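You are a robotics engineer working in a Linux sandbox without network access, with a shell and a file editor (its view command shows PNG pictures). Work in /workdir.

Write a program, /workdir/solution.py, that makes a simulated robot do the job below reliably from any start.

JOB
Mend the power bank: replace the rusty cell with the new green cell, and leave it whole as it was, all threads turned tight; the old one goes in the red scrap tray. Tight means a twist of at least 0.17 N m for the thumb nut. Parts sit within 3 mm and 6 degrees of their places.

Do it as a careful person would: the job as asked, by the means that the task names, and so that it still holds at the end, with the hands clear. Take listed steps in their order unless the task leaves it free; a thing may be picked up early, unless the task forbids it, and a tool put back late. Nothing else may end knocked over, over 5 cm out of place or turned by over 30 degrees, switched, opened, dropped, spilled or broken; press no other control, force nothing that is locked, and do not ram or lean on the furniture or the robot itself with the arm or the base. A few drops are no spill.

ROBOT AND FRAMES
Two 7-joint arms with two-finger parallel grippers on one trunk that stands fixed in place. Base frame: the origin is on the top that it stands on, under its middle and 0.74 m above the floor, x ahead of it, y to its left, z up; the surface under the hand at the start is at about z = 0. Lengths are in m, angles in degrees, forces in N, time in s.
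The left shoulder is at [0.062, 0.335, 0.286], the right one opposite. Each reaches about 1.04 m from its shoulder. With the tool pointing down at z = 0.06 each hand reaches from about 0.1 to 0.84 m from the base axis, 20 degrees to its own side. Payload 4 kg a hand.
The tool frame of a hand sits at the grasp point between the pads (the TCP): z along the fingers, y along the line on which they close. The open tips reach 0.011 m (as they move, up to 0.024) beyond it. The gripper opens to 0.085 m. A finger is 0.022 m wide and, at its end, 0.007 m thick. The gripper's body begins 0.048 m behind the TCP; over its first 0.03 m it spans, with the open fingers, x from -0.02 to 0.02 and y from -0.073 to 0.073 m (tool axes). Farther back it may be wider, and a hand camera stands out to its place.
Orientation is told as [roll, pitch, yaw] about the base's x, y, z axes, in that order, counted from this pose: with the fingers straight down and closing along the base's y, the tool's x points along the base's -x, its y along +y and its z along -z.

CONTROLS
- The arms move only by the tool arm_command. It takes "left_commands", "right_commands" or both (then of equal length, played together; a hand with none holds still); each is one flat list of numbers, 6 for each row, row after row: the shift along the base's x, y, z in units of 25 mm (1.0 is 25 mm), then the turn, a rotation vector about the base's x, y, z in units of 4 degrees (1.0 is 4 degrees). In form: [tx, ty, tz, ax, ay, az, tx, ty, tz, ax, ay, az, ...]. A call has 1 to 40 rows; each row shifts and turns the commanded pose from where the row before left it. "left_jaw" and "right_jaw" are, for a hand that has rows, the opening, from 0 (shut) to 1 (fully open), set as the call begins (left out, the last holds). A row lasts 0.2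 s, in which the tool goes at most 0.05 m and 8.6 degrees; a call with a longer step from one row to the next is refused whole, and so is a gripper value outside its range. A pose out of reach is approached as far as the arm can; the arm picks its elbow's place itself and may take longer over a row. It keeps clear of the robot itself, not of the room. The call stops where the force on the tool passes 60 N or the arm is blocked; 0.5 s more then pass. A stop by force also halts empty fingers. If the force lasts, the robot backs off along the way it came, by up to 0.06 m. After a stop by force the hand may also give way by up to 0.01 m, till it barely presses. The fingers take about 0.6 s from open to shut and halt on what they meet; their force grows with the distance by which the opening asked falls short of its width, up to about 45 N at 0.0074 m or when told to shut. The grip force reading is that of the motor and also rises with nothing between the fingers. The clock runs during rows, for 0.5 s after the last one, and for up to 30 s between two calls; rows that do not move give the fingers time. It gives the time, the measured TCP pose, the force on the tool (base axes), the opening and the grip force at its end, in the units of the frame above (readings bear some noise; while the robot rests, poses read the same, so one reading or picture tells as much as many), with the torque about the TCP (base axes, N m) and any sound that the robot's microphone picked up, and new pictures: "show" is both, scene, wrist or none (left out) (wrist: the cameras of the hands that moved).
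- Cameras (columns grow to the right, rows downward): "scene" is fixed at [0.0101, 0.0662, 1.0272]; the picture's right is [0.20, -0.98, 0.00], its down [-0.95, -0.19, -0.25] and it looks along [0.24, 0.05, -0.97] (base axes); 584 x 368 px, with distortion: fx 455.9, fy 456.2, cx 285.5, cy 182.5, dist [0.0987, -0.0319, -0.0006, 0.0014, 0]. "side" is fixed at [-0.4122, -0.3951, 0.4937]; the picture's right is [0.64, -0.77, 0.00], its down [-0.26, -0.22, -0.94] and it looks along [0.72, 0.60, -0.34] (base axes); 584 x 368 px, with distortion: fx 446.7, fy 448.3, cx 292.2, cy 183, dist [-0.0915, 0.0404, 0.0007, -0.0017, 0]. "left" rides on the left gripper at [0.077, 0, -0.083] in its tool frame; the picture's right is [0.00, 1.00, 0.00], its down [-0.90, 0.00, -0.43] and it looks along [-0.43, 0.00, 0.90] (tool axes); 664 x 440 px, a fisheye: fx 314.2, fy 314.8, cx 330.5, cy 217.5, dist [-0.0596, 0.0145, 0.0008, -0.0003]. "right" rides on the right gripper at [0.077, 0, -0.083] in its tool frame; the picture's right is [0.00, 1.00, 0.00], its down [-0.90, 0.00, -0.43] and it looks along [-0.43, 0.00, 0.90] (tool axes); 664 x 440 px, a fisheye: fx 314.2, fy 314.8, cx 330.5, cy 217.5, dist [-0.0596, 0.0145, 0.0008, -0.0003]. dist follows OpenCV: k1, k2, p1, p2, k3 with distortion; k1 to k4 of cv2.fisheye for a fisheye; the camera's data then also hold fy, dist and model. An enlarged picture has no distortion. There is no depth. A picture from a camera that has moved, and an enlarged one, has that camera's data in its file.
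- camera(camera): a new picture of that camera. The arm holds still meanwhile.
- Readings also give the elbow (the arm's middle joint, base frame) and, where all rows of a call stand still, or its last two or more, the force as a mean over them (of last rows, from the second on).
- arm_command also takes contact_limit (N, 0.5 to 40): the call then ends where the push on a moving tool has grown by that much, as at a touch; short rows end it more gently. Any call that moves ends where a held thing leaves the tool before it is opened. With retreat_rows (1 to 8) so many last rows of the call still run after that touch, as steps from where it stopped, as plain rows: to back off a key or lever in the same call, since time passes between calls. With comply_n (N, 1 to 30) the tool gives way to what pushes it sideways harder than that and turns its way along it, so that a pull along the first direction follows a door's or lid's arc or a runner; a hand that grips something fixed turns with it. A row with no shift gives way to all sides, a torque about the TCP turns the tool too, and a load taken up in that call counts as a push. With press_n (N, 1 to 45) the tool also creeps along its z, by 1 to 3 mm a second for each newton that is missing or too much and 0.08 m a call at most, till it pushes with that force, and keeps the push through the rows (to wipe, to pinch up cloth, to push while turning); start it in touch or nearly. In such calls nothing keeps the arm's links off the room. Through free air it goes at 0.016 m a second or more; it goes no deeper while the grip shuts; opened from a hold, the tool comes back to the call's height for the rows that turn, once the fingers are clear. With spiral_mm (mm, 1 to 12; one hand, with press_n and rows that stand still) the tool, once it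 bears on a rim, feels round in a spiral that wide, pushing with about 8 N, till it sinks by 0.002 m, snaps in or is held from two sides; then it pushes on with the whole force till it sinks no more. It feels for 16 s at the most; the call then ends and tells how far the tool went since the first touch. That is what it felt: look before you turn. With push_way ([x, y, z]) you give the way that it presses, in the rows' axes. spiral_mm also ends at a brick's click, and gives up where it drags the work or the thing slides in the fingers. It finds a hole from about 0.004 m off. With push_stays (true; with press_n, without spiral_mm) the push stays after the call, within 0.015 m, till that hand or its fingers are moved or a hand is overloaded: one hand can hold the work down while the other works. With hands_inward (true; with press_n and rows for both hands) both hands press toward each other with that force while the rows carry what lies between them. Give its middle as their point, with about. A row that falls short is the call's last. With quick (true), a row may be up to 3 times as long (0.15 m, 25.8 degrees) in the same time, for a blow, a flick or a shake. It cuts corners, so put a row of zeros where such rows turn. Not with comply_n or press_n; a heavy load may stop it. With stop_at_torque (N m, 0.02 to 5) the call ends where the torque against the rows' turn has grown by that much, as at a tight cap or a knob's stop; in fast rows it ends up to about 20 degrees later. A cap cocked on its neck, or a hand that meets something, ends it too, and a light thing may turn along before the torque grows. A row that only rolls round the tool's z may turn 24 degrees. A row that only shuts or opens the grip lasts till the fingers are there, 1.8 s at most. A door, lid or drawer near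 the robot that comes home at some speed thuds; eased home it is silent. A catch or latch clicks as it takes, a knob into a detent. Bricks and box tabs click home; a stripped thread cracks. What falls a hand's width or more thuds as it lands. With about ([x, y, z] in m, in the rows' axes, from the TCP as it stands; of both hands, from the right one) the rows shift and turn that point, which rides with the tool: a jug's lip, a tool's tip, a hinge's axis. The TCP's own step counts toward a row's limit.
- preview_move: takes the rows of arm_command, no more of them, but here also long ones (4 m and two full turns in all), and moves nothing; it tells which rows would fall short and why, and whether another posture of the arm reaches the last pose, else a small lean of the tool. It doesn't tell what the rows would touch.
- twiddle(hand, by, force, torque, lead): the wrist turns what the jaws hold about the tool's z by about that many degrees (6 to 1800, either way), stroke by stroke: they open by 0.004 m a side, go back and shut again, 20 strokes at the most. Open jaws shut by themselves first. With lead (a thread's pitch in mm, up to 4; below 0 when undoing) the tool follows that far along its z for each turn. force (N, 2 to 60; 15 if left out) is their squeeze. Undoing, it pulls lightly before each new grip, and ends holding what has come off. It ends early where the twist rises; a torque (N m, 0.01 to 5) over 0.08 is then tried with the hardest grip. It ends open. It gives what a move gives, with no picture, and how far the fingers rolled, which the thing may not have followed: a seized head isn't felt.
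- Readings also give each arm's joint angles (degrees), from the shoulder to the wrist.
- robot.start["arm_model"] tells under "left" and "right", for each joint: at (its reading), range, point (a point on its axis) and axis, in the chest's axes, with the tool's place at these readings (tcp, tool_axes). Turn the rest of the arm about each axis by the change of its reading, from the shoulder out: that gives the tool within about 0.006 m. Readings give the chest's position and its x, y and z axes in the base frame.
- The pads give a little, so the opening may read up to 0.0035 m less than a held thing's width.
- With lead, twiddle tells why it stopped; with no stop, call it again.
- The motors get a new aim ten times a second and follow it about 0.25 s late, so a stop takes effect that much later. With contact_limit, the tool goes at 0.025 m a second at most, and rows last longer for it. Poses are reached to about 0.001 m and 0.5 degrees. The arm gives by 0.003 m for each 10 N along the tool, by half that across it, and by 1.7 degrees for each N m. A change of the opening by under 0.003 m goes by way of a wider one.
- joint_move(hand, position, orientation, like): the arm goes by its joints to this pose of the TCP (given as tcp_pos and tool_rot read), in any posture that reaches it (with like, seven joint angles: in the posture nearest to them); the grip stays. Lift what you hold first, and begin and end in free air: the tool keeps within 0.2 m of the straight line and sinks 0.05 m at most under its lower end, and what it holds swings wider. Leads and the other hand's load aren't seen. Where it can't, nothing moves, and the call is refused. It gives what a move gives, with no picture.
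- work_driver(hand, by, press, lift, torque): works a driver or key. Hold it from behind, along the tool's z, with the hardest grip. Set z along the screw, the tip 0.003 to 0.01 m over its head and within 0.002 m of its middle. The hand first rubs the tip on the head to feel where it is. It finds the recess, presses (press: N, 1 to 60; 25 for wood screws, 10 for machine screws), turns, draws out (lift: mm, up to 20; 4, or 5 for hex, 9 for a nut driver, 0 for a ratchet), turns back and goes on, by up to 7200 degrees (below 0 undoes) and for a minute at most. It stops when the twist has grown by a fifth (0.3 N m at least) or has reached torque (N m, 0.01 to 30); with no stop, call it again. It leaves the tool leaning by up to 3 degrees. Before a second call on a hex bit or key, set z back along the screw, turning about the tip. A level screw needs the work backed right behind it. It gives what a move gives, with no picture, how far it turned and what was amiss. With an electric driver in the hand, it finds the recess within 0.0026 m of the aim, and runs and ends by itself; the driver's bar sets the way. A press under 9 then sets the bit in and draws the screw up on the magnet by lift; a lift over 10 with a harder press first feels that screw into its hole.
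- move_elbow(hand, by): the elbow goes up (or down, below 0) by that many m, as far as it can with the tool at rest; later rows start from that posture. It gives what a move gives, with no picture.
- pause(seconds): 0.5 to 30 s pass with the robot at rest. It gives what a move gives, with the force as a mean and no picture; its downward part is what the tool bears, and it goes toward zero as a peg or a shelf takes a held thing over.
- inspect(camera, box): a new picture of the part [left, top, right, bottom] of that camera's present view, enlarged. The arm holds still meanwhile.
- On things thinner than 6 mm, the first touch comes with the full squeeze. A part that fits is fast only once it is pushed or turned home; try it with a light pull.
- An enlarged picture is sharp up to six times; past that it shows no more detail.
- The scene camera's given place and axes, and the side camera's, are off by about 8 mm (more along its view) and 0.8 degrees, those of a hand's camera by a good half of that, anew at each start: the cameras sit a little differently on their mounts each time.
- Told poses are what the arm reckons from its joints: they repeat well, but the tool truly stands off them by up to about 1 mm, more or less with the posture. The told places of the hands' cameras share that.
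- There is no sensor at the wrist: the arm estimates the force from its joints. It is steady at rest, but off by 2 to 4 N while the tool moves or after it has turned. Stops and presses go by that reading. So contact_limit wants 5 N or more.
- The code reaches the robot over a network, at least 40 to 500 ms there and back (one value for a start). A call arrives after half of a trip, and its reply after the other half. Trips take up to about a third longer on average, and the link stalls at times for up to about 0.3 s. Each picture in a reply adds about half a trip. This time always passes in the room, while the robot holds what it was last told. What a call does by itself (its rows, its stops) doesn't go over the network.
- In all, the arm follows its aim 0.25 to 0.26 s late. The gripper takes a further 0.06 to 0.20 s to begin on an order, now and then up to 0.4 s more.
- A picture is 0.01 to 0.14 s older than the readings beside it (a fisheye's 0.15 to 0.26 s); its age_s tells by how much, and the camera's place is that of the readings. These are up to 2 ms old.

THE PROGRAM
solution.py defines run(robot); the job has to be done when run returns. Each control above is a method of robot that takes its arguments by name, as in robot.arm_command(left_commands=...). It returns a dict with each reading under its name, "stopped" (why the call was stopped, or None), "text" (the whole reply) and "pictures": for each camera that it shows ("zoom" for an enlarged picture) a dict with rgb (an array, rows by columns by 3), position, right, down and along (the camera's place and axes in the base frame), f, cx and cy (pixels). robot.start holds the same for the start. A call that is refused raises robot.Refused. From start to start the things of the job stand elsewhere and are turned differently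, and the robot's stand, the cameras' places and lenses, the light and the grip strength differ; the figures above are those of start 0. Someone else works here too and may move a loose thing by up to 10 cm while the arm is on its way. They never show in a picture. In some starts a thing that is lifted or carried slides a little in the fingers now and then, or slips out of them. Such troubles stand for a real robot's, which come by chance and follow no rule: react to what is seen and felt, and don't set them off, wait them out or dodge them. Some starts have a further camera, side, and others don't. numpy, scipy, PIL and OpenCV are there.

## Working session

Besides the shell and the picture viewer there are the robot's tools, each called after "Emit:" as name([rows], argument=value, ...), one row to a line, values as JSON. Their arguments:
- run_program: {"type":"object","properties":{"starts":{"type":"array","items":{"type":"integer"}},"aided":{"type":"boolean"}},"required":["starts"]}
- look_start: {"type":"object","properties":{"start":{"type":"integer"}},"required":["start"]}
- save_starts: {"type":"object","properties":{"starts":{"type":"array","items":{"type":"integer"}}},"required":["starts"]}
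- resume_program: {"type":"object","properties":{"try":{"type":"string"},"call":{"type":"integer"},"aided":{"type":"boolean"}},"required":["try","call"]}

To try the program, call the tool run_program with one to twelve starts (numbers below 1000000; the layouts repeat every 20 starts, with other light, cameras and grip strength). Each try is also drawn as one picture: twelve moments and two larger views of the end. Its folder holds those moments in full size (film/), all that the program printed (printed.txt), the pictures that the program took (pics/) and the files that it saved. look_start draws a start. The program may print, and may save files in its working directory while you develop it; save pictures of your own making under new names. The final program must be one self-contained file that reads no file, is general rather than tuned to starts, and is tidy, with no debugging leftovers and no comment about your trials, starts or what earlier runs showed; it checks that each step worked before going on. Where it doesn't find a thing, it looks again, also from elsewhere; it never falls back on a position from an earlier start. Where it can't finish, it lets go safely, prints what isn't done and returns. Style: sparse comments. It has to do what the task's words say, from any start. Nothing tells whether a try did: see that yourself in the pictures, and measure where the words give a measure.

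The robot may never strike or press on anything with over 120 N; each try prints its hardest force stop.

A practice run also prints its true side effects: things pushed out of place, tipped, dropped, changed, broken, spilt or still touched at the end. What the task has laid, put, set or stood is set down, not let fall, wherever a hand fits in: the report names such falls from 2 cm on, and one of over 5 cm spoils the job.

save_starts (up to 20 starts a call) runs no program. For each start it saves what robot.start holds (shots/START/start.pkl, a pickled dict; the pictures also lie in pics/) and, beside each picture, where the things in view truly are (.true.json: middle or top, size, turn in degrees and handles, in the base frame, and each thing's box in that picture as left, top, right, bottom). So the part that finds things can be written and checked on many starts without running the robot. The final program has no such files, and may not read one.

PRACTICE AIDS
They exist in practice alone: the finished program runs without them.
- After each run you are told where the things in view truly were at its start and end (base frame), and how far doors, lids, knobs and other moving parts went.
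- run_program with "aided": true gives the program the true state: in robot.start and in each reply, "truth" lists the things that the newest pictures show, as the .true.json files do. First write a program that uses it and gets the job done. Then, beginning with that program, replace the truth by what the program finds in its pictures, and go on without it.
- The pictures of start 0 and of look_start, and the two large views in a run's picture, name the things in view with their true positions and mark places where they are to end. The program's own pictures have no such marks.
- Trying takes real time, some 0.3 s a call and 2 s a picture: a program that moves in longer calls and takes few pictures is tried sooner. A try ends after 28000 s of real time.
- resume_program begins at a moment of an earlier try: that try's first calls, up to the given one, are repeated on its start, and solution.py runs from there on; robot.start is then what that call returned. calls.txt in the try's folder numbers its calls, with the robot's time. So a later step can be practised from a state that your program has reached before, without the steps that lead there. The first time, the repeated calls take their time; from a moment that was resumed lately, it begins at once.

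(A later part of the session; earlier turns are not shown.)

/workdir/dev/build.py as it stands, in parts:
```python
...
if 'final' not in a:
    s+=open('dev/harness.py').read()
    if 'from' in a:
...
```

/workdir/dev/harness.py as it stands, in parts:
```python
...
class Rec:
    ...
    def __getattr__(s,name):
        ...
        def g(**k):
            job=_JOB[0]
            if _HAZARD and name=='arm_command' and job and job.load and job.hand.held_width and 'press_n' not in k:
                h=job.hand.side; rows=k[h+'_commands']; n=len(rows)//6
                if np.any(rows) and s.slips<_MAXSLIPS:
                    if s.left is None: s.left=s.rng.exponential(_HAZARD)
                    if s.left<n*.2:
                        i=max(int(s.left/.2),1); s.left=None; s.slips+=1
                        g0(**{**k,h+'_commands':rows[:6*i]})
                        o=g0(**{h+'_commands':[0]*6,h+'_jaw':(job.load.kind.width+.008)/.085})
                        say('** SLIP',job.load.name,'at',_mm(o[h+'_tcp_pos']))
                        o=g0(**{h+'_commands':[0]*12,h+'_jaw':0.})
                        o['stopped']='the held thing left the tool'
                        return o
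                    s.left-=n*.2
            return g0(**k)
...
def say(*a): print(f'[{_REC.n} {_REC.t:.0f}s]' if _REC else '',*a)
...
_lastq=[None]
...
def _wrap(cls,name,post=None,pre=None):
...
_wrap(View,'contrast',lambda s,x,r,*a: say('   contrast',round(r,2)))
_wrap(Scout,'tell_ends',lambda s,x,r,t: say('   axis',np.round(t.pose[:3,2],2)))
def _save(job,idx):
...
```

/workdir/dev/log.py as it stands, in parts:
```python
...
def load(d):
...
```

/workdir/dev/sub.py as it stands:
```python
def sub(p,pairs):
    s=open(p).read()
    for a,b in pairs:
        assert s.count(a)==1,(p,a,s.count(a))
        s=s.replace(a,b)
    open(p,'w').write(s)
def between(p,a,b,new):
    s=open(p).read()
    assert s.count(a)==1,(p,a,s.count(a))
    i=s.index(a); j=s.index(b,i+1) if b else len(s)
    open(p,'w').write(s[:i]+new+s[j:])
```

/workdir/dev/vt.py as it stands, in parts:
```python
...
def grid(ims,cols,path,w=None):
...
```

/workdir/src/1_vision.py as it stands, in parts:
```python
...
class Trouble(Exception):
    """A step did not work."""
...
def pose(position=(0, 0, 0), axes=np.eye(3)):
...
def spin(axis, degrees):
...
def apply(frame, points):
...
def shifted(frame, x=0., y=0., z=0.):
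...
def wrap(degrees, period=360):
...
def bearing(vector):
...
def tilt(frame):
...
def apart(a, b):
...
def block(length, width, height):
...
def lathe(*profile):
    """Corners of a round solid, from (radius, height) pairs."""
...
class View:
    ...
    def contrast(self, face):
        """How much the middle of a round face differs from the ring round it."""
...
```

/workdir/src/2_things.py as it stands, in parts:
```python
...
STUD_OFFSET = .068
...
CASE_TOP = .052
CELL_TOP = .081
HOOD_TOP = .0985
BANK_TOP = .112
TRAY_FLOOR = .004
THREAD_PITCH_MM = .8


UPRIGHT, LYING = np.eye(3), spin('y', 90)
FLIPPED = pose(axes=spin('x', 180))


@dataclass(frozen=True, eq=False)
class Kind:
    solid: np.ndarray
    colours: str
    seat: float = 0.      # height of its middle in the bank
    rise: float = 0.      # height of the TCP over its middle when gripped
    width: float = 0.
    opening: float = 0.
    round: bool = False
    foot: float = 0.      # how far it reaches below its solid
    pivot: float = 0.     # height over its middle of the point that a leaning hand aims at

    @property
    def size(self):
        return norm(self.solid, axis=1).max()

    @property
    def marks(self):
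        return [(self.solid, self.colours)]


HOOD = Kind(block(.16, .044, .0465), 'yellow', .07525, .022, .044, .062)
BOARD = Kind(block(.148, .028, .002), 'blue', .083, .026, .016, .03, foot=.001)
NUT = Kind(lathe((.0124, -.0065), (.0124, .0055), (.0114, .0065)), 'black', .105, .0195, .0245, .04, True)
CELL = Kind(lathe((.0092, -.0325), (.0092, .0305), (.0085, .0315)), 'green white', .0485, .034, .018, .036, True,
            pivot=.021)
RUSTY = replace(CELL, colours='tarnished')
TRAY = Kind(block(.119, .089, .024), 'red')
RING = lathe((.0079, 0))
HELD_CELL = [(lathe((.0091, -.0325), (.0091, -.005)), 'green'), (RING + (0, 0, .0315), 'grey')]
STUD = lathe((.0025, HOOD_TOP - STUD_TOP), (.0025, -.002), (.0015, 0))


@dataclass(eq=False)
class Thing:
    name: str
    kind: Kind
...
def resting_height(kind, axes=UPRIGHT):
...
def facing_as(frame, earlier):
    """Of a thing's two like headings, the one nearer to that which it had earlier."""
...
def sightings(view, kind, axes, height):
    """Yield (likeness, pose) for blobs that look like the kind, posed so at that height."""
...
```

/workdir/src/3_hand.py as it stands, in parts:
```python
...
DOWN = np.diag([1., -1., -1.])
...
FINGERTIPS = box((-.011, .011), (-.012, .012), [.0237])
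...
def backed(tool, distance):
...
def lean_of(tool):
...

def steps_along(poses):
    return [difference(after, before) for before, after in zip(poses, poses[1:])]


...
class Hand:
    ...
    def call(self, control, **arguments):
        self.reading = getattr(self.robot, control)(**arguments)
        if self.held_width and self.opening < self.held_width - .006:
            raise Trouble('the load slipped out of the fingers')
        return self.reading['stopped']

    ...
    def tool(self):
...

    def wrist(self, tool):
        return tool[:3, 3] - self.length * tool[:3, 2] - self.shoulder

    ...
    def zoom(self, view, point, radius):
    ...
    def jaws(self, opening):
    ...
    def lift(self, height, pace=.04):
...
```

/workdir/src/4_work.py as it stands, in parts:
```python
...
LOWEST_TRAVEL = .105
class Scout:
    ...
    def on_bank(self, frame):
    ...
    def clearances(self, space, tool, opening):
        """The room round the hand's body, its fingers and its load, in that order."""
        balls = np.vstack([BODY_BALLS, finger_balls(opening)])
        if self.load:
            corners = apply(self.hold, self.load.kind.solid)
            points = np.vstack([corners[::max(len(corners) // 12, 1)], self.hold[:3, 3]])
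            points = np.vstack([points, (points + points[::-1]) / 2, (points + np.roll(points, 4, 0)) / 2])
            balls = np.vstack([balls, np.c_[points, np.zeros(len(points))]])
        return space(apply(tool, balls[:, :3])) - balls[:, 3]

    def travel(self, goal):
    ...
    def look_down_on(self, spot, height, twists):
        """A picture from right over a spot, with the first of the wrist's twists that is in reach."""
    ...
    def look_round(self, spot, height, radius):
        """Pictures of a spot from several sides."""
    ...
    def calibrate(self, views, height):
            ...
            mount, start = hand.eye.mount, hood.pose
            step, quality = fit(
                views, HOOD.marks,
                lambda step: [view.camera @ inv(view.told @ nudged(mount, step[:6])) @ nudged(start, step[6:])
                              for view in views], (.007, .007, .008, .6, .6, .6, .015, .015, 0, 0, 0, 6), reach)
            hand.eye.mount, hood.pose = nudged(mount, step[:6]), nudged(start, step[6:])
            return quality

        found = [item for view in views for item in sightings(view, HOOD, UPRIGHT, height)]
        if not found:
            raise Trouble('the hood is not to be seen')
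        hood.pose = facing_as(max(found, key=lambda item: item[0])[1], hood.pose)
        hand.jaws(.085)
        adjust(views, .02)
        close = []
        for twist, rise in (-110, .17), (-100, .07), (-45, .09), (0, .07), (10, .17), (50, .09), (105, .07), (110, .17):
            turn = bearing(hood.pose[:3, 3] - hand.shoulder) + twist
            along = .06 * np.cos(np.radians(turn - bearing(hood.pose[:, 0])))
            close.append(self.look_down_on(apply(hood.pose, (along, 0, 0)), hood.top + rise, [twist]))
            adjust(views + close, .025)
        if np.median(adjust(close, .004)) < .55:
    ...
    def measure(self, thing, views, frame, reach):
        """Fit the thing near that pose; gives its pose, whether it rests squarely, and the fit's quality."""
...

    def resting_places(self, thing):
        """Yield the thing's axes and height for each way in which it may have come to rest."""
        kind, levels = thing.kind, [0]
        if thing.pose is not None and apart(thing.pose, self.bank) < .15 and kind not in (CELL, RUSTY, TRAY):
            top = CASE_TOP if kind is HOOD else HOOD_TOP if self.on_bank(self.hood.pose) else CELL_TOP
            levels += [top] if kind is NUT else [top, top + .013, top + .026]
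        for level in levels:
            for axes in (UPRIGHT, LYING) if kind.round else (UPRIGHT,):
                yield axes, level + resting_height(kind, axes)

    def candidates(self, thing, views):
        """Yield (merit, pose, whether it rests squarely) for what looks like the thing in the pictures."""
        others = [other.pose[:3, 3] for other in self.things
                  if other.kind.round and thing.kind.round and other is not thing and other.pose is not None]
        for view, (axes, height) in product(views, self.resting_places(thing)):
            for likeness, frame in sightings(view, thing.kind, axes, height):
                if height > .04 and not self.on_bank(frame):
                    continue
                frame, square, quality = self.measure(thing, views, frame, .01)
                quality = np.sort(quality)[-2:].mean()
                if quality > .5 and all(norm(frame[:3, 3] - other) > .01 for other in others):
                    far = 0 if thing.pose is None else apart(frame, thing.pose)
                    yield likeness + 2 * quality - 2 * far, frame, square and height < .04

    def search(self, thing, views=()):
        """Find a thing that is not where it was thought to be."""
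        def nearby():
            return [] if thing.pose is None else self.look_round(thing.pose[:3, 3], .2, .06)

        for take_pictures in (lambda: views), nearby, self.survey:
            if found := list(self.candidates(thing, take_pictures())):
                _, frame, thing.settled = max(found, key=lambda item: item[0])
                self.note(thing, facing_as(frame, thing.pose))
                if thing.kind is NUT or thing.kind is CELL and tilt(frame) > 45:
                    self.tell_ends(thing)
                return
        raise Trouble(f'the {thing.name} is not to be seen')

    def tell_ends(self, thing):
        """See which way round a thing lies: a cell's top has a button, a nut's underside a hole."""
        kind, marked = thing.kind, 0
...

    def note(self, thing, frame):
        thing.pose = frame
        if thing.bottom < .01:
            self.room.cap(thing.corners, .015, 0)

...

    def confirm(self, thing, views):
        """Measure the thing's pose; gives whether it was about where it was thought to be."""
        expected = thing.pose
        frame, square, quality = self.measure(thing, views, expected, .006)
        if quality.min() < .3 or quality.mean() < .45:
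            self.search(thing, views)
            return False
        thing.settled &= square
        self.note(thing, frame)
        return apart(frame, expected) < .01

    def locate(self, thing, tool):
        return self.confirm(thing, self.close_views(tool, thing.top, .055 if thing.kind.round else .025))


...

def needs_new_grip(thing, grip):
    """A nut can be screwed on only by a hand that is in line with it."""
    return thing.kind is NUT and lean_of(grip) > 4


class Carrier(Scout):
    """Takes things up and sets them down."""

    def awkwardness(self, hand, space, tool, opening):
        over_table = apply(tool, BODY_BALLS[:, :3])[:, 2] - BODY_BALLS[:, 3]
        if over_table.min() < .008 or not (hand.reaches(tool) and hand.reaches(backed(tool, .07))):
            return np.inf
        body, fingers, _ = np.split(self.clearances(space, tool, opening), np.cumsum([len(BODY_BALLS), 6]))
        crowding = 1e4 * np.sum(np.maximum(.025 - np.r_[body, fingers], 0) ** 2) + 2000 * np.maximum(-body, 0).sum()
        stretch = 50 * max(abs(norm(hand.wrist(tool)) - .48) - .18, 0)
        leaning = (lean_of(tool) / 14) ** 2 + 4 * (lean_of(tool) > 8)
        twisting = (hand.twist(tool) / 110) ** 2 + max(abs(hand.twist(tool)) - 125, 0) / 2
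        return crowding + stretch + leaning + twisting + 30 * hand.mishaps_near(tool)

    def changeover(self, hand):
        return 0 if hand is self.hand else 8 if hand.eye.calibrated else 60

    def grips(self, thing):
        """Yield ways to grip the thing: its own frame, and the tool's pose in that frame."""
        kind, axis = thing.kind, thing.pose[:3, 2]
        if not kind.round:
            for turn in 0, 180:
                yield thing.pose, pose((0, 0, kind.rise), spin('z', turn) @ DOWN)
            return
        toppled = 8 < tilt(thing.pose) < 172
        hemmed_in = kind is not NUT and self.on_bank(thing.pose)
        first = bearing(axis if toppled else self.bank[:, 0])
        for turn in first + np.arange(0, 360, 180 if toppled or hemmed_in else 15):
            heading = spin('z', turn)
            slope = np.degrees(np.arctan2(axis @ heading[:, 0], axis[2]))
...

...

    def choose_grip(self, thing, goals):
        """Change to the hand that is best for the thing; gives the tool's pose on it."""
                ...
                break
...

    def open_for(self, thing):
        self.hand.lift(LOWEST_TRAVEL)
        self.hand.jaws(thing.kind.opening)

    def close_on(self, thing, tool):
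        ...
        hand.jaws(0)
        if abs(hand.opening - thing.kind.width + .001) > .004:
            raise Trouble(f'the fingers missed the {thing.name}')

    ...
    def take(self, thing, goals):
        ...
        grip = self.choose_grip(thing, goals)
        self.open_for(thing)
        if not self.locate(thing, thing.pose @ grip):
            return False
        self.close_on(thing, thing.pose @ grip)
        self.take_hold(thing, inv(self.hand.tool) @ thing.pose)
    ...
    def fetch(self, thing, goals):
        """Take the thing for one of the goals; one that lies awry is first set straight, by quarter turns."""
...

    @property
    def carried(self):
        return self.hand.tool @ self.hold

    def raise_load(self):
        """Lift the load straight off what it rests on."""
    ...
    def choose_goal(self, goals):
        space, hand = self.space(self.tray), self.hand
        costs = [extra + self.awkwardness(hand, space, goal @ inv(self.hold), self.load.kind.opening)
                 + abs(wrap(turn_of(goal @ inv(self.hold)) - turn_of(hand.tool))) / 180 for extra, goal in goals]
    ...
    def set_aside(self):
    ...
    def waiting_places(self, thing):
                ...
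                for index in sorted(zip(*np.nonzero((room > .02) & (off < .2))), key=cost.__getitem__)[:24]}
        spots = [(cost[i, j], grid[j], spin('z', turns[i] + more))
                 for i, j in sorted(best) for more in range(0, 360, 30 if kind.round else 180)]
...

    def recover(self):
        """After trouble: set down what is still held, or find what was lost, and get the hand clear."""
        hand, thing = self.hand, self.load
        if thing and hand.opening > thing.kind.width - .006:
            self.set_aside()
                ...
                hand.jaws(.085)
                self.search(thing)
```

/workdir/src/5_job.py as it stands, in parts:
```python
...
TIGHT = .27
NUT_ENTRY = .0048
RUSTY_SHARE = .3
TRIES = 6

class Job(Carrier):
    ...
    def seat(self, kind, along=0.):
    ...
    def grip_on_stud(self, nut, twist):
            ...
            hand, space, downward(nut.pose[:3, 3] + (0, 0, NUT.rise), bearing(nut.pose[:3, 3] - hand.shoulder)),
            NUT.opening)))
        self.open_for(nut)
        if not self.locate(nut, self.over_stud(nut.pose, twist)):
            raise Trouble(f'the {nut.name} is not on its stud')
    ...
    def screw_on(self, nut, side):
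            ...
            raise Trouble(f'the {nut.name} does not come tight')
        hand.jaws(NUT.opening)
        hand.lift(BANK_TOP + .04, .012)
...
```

View /tmp/a.png

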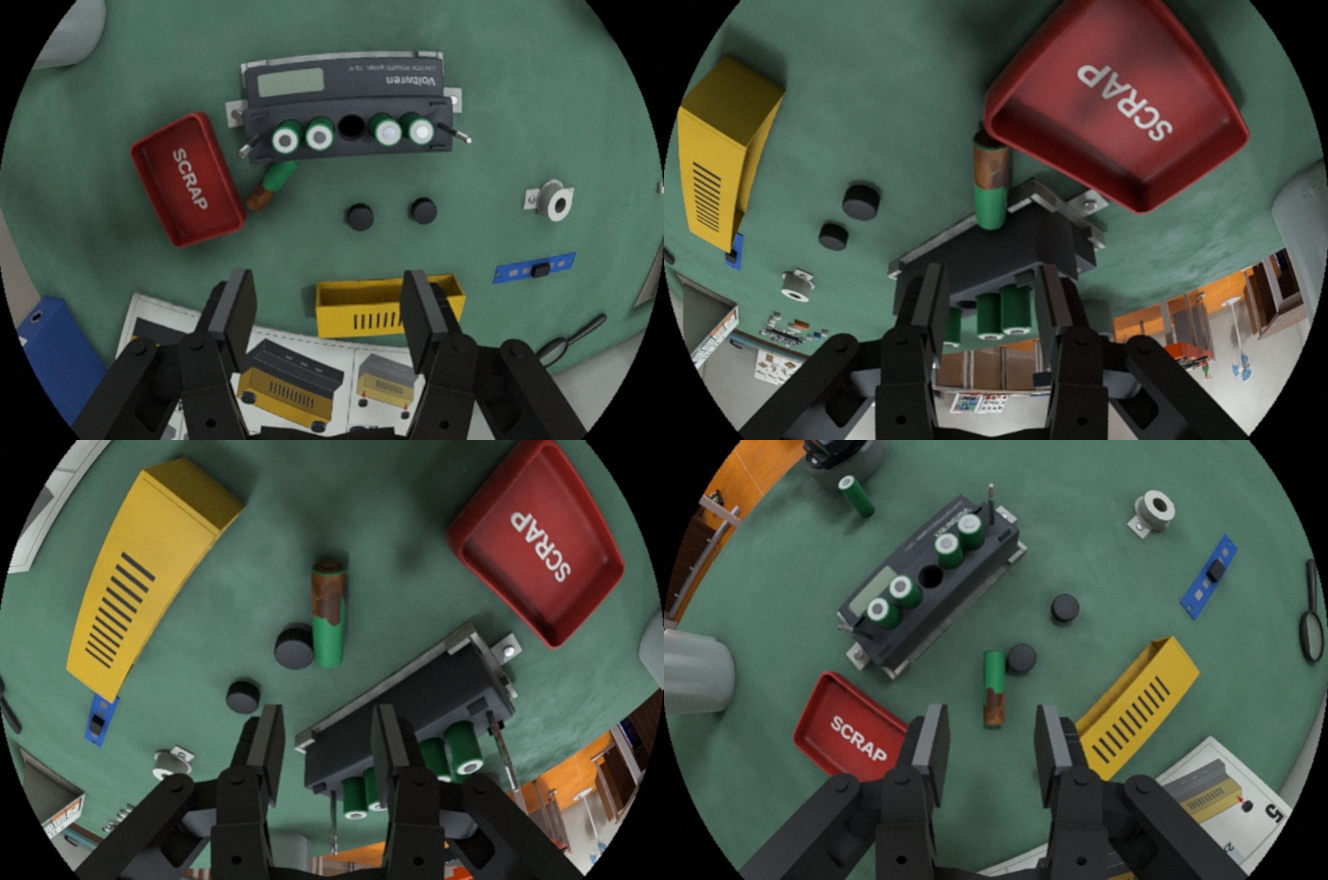

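```bash
cd /workdir && rm -rf dev/src_024 && cp -r src dev/src_024 && cat > /tmp/e.py <<'E'
import sys; sys.path.insert(0,'dev')
from sub import *
between('src/2_things.py','UPRIGHT, LYING = ','RING = lathe','''UPRIGHT, LYING = np.eye(3), spin('y', 90)


@dataclass(frozen=True, eq=False)
class Kind:
    solid: np.ndarray
    colours: str
    seat: float = 0.      # height of its middle in the bank
    rise: float = 0.      # height of the TCP over its middle when gripped
    pivot: float = 0.     # height over its middle of the point that a leaning hand aims at
    span: tuple = ()      # size of the part that is gripped
    spots: tuple = ()     # holes or buttons that tell which way round it lies
    round: bool = False
    foot: float = 0.      # how far it reaches below its solid

    @property
    def size(self):
        return norm(self.solid, axis=1).max()

    @property
    def marks(self):
        return [(self.solid, self.colours)]

    def width(self, grip):
        return norm(grip[:3, 1] * self.span)

    def opening(self, grip):
        return self.width(grip) + GAPE


HOOD = Kind(block(.16, .044, .0465), 'yellow', seat=.07525, rise=.022, span=(.16, .044, .0465),
            spots=((STUD_OFFSET, 0, .02325), (-STUD_OFFSET, 0, .02325)))
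BOARD = Kind(block(.148, .028, .002), 'blue', seat=.083, rise=.026, pivot=.006, span=(.03, .016, 0), foot=.001)
NUT = Kind(lathe((.0124, -.0065), (.0124, .0055), (.0114, .0065)), 'black', seat=.105, rise=.0195,
           span=(.0245, .0245, 0), spots=((0, 0, -.0065),), round=True)
CELL = Kind(lathe((.0092, -.0325), (.0092, .0305), (.0085, .0315)), 'green white', seat=.0485, rise=.034, pivot=.021,
            span=(.018, .018, 0), spots=((0, 0, .0315),), round=True)
RUSTY = replace(CELL, colours='tarnished', spots=())
TRAY = Kind(block(.119, .089, .024), 'red')
''')
sub('src/2_things.py',[('THREAD_PITCH_MM = .8\n\n\n','THREAD_PITCH_MM = .8\nGAPE = .017\n\n')])
sub('src/3_hand.py',[("""        if self.held_width and self.opening < self.held_width - .006:
            raise Trouble""","""        if self.held_width and not self.holding:
            raise Trouble"""),
("""    def wrist(self, tool):""","""    @property
    def holding(self):
        return self.held_width and self.opening > self.held_width - .006

    def wrist(self, tool):"""),
("""def steps_along(poses):""","""def tips_above(tool, floor):
    \"\"\"The pose raised as far as keeps the fingertips over that height.\"\"\"
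    return shifted(tool, z=max(floor - apply(tool, FINGERTIPS)[:, 2].min(), 0))


def steps_along(poses):""")])
p='src/4_work.py'
sub(p,[("""        return space(apply(tool, balls[:, :3])) - balls[:, 3]
""","""        points = apply(tool, balls[:, :3])
        return np.minimum(space(points), np.where(balls[:, 3], np.inf, points[:, 2])) - balls[:, 3]
"""),
("""        found = [item for view in views for item in sightings(view, HOOD, UPRIGHT, height)]
        if not found:
            raise Trouble('the hood is not to be seen')
        hood.pose = facing_as(max(found, key=lambda item: item[0])[1], hood.pose)
""","""        if hood.pose is None or tilt(hood.pose) < 5:
            found = [item for view in views for item in sightings(view, HOOD, UPRIGHT, height)]
            if not found:
                raise Trouble('the hood is not to be seen')
            hood.pose = facing_as(max(found, key=lambda item: item[0])[1], hood.pose)
""")])
between(p,'    def resting_places(self, thing):','    def note(self, thing, frame):','''    def resting_places(self, thing):
        """The thing's axes, and the height of what it lies on, for each way in which it may have come to rest."""
        kind, levels = thing.kind, [0]
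        if thing.pose is not None and apart(thing.pose, self.bank) < .15 and kind in (HOOD, BOARD, NUT):
            top = CASE_TOP if kind is HOOD else HOOD_TOP if self.on_bank(self.hood.pose) else CELL_TOP
            levels += [top] if kind is NUT else [top, top + .013, top + .026]
        return product([UPRIGHT] if kind in (BOARD, TRAY) else [UPRIGHT, LYING], levels)

    def candidates(self, thing, views):
        """Yield (merit, pose, whether it rests squarely) for what looks like the thing in the pictures."""
        others = [other.pose[:3, 3] for other in self.things
                  if other.kind.round and thing.kind.round and other is not thing and other.pose is not None]
        for view, (axes, level) in product(views, self.resting_places(thing)):
            for likeness, frame in sightings(view, thing.kind, axes, level + resting_height(thing.kind, axes)):
                if level and not self.on_bank(frame):
                    continue
                frame, square, quality = self.measure(thing, views, frame, .01)
                quality = np.sort(quality)[-2:].mean()
                if quality > .5 and all(norm(frame[:3, 3] - other) > .01 for other in others):
                    far = 0 if thing.pose is None else apart(frame, thing.pose)
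                    yield likeness + 2 * quality - 2 * far, frame, square and not level

    def search(self, thing, views=()):
        """Find a thing that is not where it was thought to be."""
        def nearby():
            return [] if thing.pose is None else self.look_round(thing.pose[:3, 3], .2, .06)

        for take_pictures in (lambda: views), nearby, self.survey:
            if found := list(self.candidates(thing, take_pictures())):
                _, frame, thing.settled = max(found, key=lambda item: item[0])
                self.note(thing, facing_as(frame, thing.pose))
                if thing.kind.spots and (thing.kind is not CELL or tilt(frame) > 45):
                    ways = [thing.pose @ pose(axes=spin('x', roll))
                            for roll in range(0, 360, 180 if thing.kind.round else 90)]
                    thing.pose = max(ways, key=lambda way: self.shows_spots(thing, way))
                return
        raise Trouble(f'the {thing.name} is not to be seen')

    def shows_spots(self, thing, frame):
        """How plainly the thing's spots are seen where that pose has them; zero where they would face the table."""
        kind, spot = thing.kind, frame[:3, 3]
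        outward = np.sign(kind.spots[0][2]) * frame[:3, 2]
        if outward[2] < -.5:
            return 0
        turn = bearing(outward) - bearing(spot - self.hand.shoulder)
        twists = sorted(range(-120, 121, 30), key=lambda twist: abs(wrap(twist - turn * (outward[2] < .9))))
        view = self.look_down_on(spot + .1 * outward, thing.top + .08, twists)
        if kind.round:
            view = self.hand.zoom(view, spot, kind.size * 1.3)
        frame, *_ = self.measure(thing, [view], frame, .003)
        return min(view.contrast(frame @ pose(spot)) for spot in kind.spots) - .4

''')
between(p,'    def confirm(self, thing, views):','    def locate(self, thing, tool):','''    def lies_otherwise(self, thing, views):
        """Whether the pictures fit better if a standing thing lies, or a lying one stands."""
        found = [item for item in self.candidates(thing, views) if apart(item[1], thing.pose) < .02]
        return found and abs(max(found, key=lambda item: item[0])[1][:3, 2] @ thing.pose[:3, 2]) < .5

    def confirm(self, thing, views):
        """Measure the thing's pose; gives whether it was about where it was thought to be."""
        expected = thing.pose
        frame, square, quality = self.measure(thing, views, expected, .006)
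        doubtful = thing.kind is NUT and quality.mean() < .75 and self.lies_otherwise(thing, views)
        if doubtful or quality.min() < .3 or quality.mean() < .45:
            self.search(thing, views)
            return False
        thing.settled &= square
        self.note(thing, frame)
        return apart(frame, expected) < .01

    def check_neighbours(self, thing):
        """A thing that has moved may have knocked those that lie near it."""
        for other in self.things:
            if other is not thing and other.pose is not None and other.bottom < .01 and other.kind.round:
                if apart(other.pose, thing.pose) < thing.kind.size + other.kind.size + .04:
                    self.confirm(other, self.look_round(other.pose[:3, 3], .17, .04))

''')
between(p,'def needs_new_grip(thing, grip):','class Carrier','''def needs_new_grip(thing, grip):
    """All but a cell must be held in line to be fitted."""
    return thing.kind in (NUT, HOOD, BOARD) and (lean_of(grip) > 4 or not thing.kind.round and abs(grip[1, 1]) < .9)


def hood_grip(lean, turn):
    """A leaning hand takes the hood by the end that it comes from."""
    return backed(pose((np.sign(lean) * .058, 0, 0), spin('y', lean) @ spin('z', turn) @ DOWN), HOOD.rise)


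def board_grip(lean, turn):
    aim = pose((0, 0, BOARD.pivot), spin('z', turn) @ spin('y', lean) @ DOWN)
    return tips_above(backed(aim, BOARD.rise - BOARD.pivot), .0023)


def half_way_rests(kind):
    """Ways to rest between two quarter turns, each with the grip that sets the thing straight from there."""
    if kind is HOOD:
        return [(spin('y', -90 * end), hood_grip(45 * end, 90 - 90 * end)) for end in (1, -1)]
    return [(LYING, pose((0, 0, kind.pivot), spin('y', -60)) @ pose((0, 0, .02), DOWN))] if kind.round else []


''')
between(p,'    def grips(self, thing):','    def choose_grip(self, thing, goals):','''    def round_grips(self, thing):
        kind, axis = thing.kind, thing.pose[:3, 2]
        toppled = 8 < tilt(thing.pose) < 172
        hemmed_in = kind is not NUT and self.on_bank(thing.pose)
        turns = bearing(axis if toppled else self.bank[:, 0]) + np.arange(0, 360, 180 if toppled or hemmed_in else 15)
        pivots = {kind.pivot, -kind.pivot} if tilt(thing.pose) > 45 else [kind.pivot]
        for turn, pivot, lean in product(turns, pivots, (0, -15, 15, -30, 30, -45, 45)):
            heading = spin('z', turn)
            slope = np.degrees(np.arctan2(axis @ heading[:, 0], axis[2]))
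            frame = pose(thing.pose[:3, 3], heading @ spin('y', slope))
            aim = pose(apply(frame, (0, 0, pivot)), heading @ spin('y', lean) @ DOWN)
            grip = inv(frame) @ tips_above(backed(aim, kind.rise - kind.pivot), thing.bottom + .002)
            yield frame, tips_above(grip, .002 - resting_height(kind)) if abs(slope) < 120 else grip

    def grips(self, thing):
        """Ways to grip the thing: its own frame, and the tool's pose in that frame."""
        if thing.kind is HOOD:
            return [(thing.pose, pose(axes=spin('x', roll)) @ hood_grip(lean, turn))
                    for roll, lean, turn in product(range(0, 360, 90), range(-75, 76, 15), (0, 180))]
        if thing.kind is BOARD:
            return [(thing.pose, board_grip(*way)) for way in product(range(-30, 31, 15), range(0, 360, 90))]
        return self.round_grips(thing)

    def best_grip(self, thing, goals):
        """The hand, the thing's frame and the tool's pose on it that suit both taking and putting it."""
        kind, space, cleared = thing.kind, self.space(thing), self.space(thing, self.tray)
        options = [(self.awkwardness(hand, space, frame @ grip, kind.opening(grip)) + self.changeover(hand)
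                    + 30 * needs_new_grip(thing, grip), hand, frame, grip)
                   for frame, grip in self.grips(thing) for hand in self.hands]
        lowest, best = np.inf, None
        for cost, hand, frame, grip in sorted(options, key=lambda option: option[0]):
            for extra, goal in goals:
                if cost + extra < lowest:
                    total = cost + extra + self.awkwardness(hand, cleared, goal @ grip, kind.opening(grip))
                    if total < lowest:
                        lowest, best = total, (hand, frame, grip)
        return best

''')
sub(p,[("""    def open_for(self, thing):
        self.hand.lift(LOWEST_TRAVEL)
        self.hand.jaws(thing.kind.opening)
""","""    def open_to(self, opening):
        self.hand.lift(LOWEST_TRAVEL)
        self.hand.jaws(opening)
"""),
("abs(hand.opening - thing.kind.width + .001) > .004","abs(hand.opening - thing.kind.width(inv(thing.pose) @ tool) + .001) > .004"),
("""        self.open_for(thing)
        if not self.locate(thing, thing.pose @ grip):
            return False
""","""        self.open_to(thing.kind.opening(grip))
        if not self.locate(thing, thing.pose @ grip):
            self.check_neighbours(thing)
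            return False
"""),
("hand.jaws(thing.kind.opening)\n        self.load, thing.settled","hand.jaws(hand.opening + GAPE)\n        self.load, thing.settled"),
("goal @ inv(self.hold), self.load.kind.opening)","goal @ inv(self.hold), hand.opening + GAPE)"),
("if thing and hand.opening > thing.kind.width - .006:","if thing and hand.holding:"),
("""                self.search(thing)
""","""                self.search(thing)
                self.check_neighbours(thing)
"""),
])
between(p,"        spots = [(cost[i, j], grid[j]","    def recover(self):",'''        if not best:
            raise Trouble(f'there is no room for the {thing.name}')
        places = [(cost[i, j], pose(grid[j] + (0, 0, resting_height(kind)), spin('z', turns[i] + more)))
                  for i, j in sorted(best) for more in range(0, 360, 30 if kind.round else 180)]
        if tilt(thing.pose) > 45:
            for j, turn, (axes, grip) in product({j for _, j in best}, range(0, 360, 30), half_way_rests(kind)):
                frame = pose(grid[j] + (0, 0, resting_height(kind, axes)), spin('z', turn) @ axes)
                sequel = self.awkwardness(self.hand, space, frame @ grip, kind.opening(grip))
                places.append((cost[:, j].min() + 35 + sequel, frame))
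        return places

''')
p='src/5_job.py'
sub(p,[("""            NUT.opening)))
        self.open_for(nut)
""","""            NUT_OPENING)))
        self.open_to(NUT_OPENING)
"""),
("        self.open_for(thing)\n","        self.open_to(thing.kind.opening(pose()))\n"),
("hand.jaws(NUT.opening)","hand.jaws(NUT_OPENING)"),
("NUT_ENTRY = .0048\n","NUT_ENTRY = .0048\nNUT_OPENING = NUT.opening(pose())\n"),
("TRIES = 6","TRIES = 10")])
sub('dev/harness.py',[("(job.load.kind.width+.008)","(job.hand.held_width+.008)"),
("_wrap(Scout,'tell_ends',lambda s,x,r,t: say('   axis',np.round(t.pose[:3,2],2)))","_wrap(Scout,'shows_spots',lambda s,x,r,t,f: say('   spots',np.round(f[:3,2],2),round(r,2),_lastq[0]))\n_wrap(Scout,'lies_otherwise',lambda s,x,r,*a: say('   otherwise',bool(r)))")])
E
python3 /tmp/e.py && grep -n "FLIPPED\|open_for\|\.width\b" src/*.py; python3 dev/build.py; ls dev/exp; tail -30 runs/024_start54/out.txt | cut -c1-150
```

```text
src/2_things.py:43:        return self.width(grip) + GAPE
src/4_work.py:355:        if abs(hand.opening - thing.kind.width(inv(thing.pose) @ tool) + .001) > .004:
1631 lines
hold.py
pv.py
top.py
[578 1190s]      touch True [-0.3 -1.3 38.5] z 151.5 F [0.3, 1.7, 0.2]
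[579 1192s]      touch False [0.6 1.  0. ] z 168.2 F [1.4, -0.8, -0.8]
[581 1193s]    hold hood [ 1.3  0.4 20.2] d [ 0.5  0.2 -0.6  0.   0.2  0.1] [0.88] w 0.0464 err [-0.1 -0.4  2. ] yaw 0.1 Ttilt 90
[583 1197s]      touch True [-0.7 -0.7 39.2] z 151.7 F [-0.2, 1.1, 0.9]
[584 1200s]      touch False [-0.2  0.9 -0.3] z 167.3 F [0.2, -0.5, -1.2]
[586 1201s]    hold hood [ 1.1  0.3 19.8] d [-0.2 -0.1 -0.4 -0.   0.  -0.1] [0.99] w 0.0464 err [ 0.5 -0.8  2.2] yaw 0.6 Ttilt 91
[588 1205s]      touch True [-0.1 -1.  39.6] z 151.7 F [0.5, 1.8, 0.7]
[589 1207s]      touch False [0.  0.6 0.2] z 167.4 F [-0.9, -0.6, -1.2]
[591 1209s]    hold hood [ 1.   0.4 19.4] d [-0.1  0.  -0.4  0.   0.  -0.1] [1.] w 0.046 err [-0.1 -0.3  2.7] yaw 0.6 Ttilt 91
[593 1213s]      touch True [ 0.6 -0.2 40.3] z 152.0 F [0.3, 0.4, 1.4]
[594 1215s]      touch False [-0.8  0.4 -0.3] z 166.7 F [-0.7, -0.1, -2.8]
[596 1217s]    hold hood [ 1.4  0.1 19.2] d [ 0.5 -0.2 -0.2 -0.  -0.2 -0. ] [0.88] w 0.046 err [ 0.2 -0.3  2.8] yaw 0.1 Ttilt 91
[598 1221s]      touch True [ 0.6 -0.5 40. ] z 151.5 F [0.7, 0.9, 2.3]
[599 1223s]      touch False [-0.3  0.7  0.1] z 166.7 F [0.2, 0.0, -1.8]
[601 1224s]    hold hood [ 1.   0.4 19. ] d [-0.4  0.3 -0.2  0.  -0.1  0.2] [0.94] w 0.046 err [ 0.6 -0.4  3.1] yaw -0.0 Ttilt 91
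[603 1229s]      touch True [-0.4 -0.7 40.3] z 151.6 F [0.3, 1.3, 1.3]
[604 1230s]      touch False [ 0.4  0.8 -0.3] z 166.2 F [0.6, -0.3, -2.6]
[606 1232s]    hold hood [ 1.3  0.3 19. ] d [ 0.3 -0.1 -0.1 -0.  -0.2 -0. ] [0.88] w 0.046 err [ 0.2 -0.6  2.9] yaw 0.0 Ttilt 91
[608 1236s]      touch True [ 0.7 -0.1 40.4] z 151.6 F [-0.5, 0.2, 0.5]
[609 1238s]      touch False [-1.   0.1 -0.1] z 166.3 F [-0.3, 0.3, -2.6]
[611 1240s]    hold hood [ 1.2  0.4 18.8] d [-0.1  0.1 -0.1  0.  -0.1  0.1] [0.89] w 0.046 err [ 0.8 -1.   3.1] yaw -0.0 Ttilt 91
[613 1244s]      touch True [ 0.7  0.3 40.5] z 151.6 F [0.3, -0.6, 2.5]
Trying to put back the hood: the hood does not go into its place
Not done: put back the hood, tighten the first nut, tighten the second nut
[613 1244s] !! TROUBLE; recover
[614 1246s]      touch False [-0.4  0.3 -0.1] z 166.0 F [1.4, -0.4, -3.2]
[617 1251s]    hold hood [ 1.   0.3 19.7] d [-0.2 -0.1  0.8 -0.  -0.6 -0. ] [1.] w 0.046 err [ 0.8 -0.1  4.5] yaw -0.1 Ttilt 93
[619 1256s]      touch True [ 0.4  0.4 13. ] z 47.9 F [0.5, -0.9, 0.2]
[619 1256s]    let go hood [360.   30.   23.2] 90 gap 5.0
[622 1262s] end; real 1526
```

```bash
cd /workdir && cat > /tmp/e.py <<'E'
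import sys; sys.path.insert(0,'dev')
from sub import *
p='src/4_work.py'
sub(p,[("""        kind, spot = thing.kind, frame[:3, 3]
        outward = np.sign""","""        kind, centre = thing.kind, frame[:3, 3]
        outward = np.sign"""),
("turn = bearing(outward) - bearing(spot - self.hand.shoulder)","turn = bearing(outward) - bearing(centre - self.hand.shoulder)"),
("self.look_down_on(spot + .1 * outward","self.look_down_on(centre + .1 * outward"),
("self.hand.zoom(view, spot, kind.size * 1.3)","self.hand.zoom(view, centre, kind.size * 1.3)")])
between(p,"    def recover(self):",None,'''    def recover(self):
        """After trouble: set down what is still held, get the hand clear, and see how the load came to lie."""
        hand, thing = self.hand, self.load
        if thing and hand.holding:
            self.set_aside()
        elif hand:
            if thing:
                spot = (*self.carried[:2, 3], resting_height(thing.kind))
                thing.pose, self.load = pose(spot, spin('z', bearing(self.carried[:, 0]))), None
            hand.jaws(min(max(hand.opening + GAPE, .036), .085))
            hand.lift(max(hand.tool[2, 3], BANK_TOP + .04), .015)
        if thing:
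            hand.jaws(.085)
            self.search(thing)
            self.check_neighbours(thing)
''')
E
python3 /tmp/e.py; cat > dev/exp/hood.py <<'E'
def _EXPERIMENT(job,steps):
    def a():
        job.hand.lift(.15); job.hand.jaws(.085)
        job.search(job.hood)
    def b():
        job.fetch(job.hood,[(0,job.seat(HOOD))]); job.set_aside()
    return [('search',a),('fetch',b),('search',a)]
E
python3 dev/build.py from=runs/024_start57:4 exp=dev/exp/hood.py
```

```text
resume runs/024_start57 n 199 t 464.9 ['198 464.9 s arm_command', '199 465.1 s camera']
1640 lines
```

Emit:
resume_program(try="024_start57", call=199, aided=true)

```text
start 57: the program ran to its end; ended at 654 s after 96 calls; force stops 0; side effects: none; picture: runs/025_start57/film.png
truly, at the start (base frame, m): green cell middle [0.091, -0.032, 0.033], turned 177.0 degrees; yellow hood middle [0.228, -0.04, 0.075], turned -90.0 degrees; thumb nut middle [0.228, 0.028, 0.105], turned -90.0 degrees; thumb nut middle [0.228, -0.108, 0.105], turned -90.0 degrees; scrap top [0.269, -0.199, 0.004], turned 13.0 degrees; ring binder middle [0.588, -0.59, 0.159], turned -90.0 degrees; leaflet middle [0.568, -0.169, 0.133], turned -107.0 degrees; power bank middle [0.212, -0.04, 0.056], turned -90.0 degrees
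truly, at the end (base frame, m): green cell middle [0.228, 0.005, 0.049], turned -90.0 degrees; green cell middle [0.228, -0.017, 0.049], turned -90.0 degrees; green cell middle [0.091, -0.032, 0.033], turned 177.0 degrees; green cell middle [0.228, -0.062, 0.049], turned -90.0 degrees; green cell middle [0.228, -0.085, 0.049], turned -90.0 degrees; blue contact board middle [0.228, -0.04, 0.087], turned -90.0 degrees; yellow hood middle [0.421, 0.01, 0.023], turned -90.0 degrees; thumb nut middle [0.319, -0.051, 0.007], turned 163.0 degrees; thumb nut middle [0.321, 0.031, 0.007], turned 24.0 degrees; rusty cell middle [0.228, -0.04, 0.049], turned -90.0 degrees; scrap top [0.269, -0.199, 0.004], turned 13.0 degrees; leaflet middle [0.568, -0.169, 0.133], turned -107.0 degrees; power bank middle [0.212, -0.04, 0.056], turned -90.0 degrees; red scrap tray middle [0.269, -0.199, 0.012], turned 13.0 degrees
```

```bash
cd /workdir && cut -c1-170 runs/025_start57/out.txt
```

```text
[212 496s]    contrast 0.28
[212 496s]    contrast 0.03
[212 496s]    spots [0. 0. 1.] -0.37 [0.94]
[214 498s]    contrast 0.73
[214 498s]    contrast 0.91
[214 498s]    spots [ 1.   -0.04  0.  ] 0.33 [1.]
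[214 498s]    spots [ 0. -0. -1.] 0 [1.]
[216 504s]    contrast 0.28
[216 504s]    contrast 0.29
[216 504s]    spots [-1.    0.04 -0.  ] -0.12 [0.96]
[216 504s]    search hood [427.2  -4.6  22.5] 88 tilt 90 err [-0.8 -0.6  0.5] yaw -0.0 Ttilt 90
[217 504s]    grip hood right turn 88 lean 30
[223 515s]    locate hood True [427.   -4.4  22.7] 87.9 tilt 90.0 [0.99 1.  ] err [-1.  -0.4  0.7] yaw -0.1 Ttilt 90
[227 521s]      align 4 [-0.1 -0.1  0.2 -0.   0.   0.1]
[228 524s]      touch False [ 0.1  0.3 -0.3] z 41.4 F [-0.8, 0.8, -0.8]
[230 529s]      touch False [-0.2  0.4 -0.3] z 70.4 F [1.4, 1.7, -0.9]
[233 538s]    hold hood [-51.3  -0.   50.6] d [-0.6 -0.  -0.3 -0.   0.  -0.1] [1.] w 0.0464 err [-1.1  0.2  0.8] yaw 1.2 Ttilt 89
[235 544s]      touch True [-0.4  0.3  8.3] z 150.0 F [-0.1, -1.3, 1.9]
[235 544s]    let go hood [420.  90.  80.] 90 gap 0.3
[238 548s]    grip hood right turn 90 lean 45
[243 557s]    locate hood True [420.2  90.3  80.1] 89.8 tilt 90.0 [1. 1.] err [0.2 0.3 0.1] yaw -0.2 Ttilt 90
[246 562s]      align 3 [-0.2  0.1  0.3  0.2 -0.1 -0.3]
[247 565s]      touch False [-0.3  0.3 -0.1] z 153.5 F [0.1, 0.7, -1.0]
[249 570s]      touch False [-0.5  0.1 -0.1] z 183.8 F [-1.7, -0.1, -1.0]
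[252 576s]    hold hood [-41.3  -0.2  63.5] d [-0.4 -0.2 -0.  -0.1  0.5 -0.2] [1.] w 0.044 err [-0.4  0.2 -0.3] yaw 0.1 Ttilt 0
[254 581s]      touch True [ 0.2 -0.2  8.8] z 38.8 F [-3.7, -0.6, 1.7]
[254 581s]    let go hood [400.  -90.   23.2] 90 gap 0.6
[257 584s]    grip hood right turn 90 lean 0
[263 592s]    locate hood True [400.3 -90.1  23.5] 89.9 tilt 0.0 [1. 1.] err [-0.7 -0.1  0.5] yaw -0.1 Ttilt 0
[264 594s]      align 1 [ 0.2 -0.1  0.1  0.   0.3  0.2]
[265 597s]      touch False [ 0.2  0.3 -0.5] z 45.0 F [-0.2, 0.9, 2.3]
[267 601s]      touch False [ 0.  -0.2  0.5] z 75.7 F [-0.9, -1.8, -1.2]
[271 606s]    hold hood [-0.3 -0.6 21.8] d [ 0.2 -0.6 -0.1 -0.1 -0.2 -0.2] [0.98] w 0.044 err [-0.  -0.3  0.3] yaw -0.0 Ttilt 0
[273 612s]      touch True [0.4 0.5 8.1] z 45.1 F [-0.6, -1.2, -1.6]
[273 612s]    let go hood [420.   10.   23.2] 90 gap 0.1
[290 643s]    contrast 5.67
[290 643s]    contrast 4.06
[290 643s]    spots [0. 0. 1.] 3.66 [0.99]
[292 646s]    contrast 0.05
[292 646s]    contrast 0.08
[292 646s]    spots [ 1.   -0.01  0.  ] -0.35 [0.94]
[292 646s]    spots [ 0. -0. -1.] 0 [0.94]
[294 652s]    contrast 0.06
[294 652s]    contrast 0.04
[294 652s]    spots [-1.    0.01 -0.  ] -0.36 [0.88]
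[294 652s]    search hood [420.3  10.6  23.6] 90 tilt 0 err [-0.7  0.6  0.6] yaw -0.3 Ttilt 0
[295 654s] end; real 237
```

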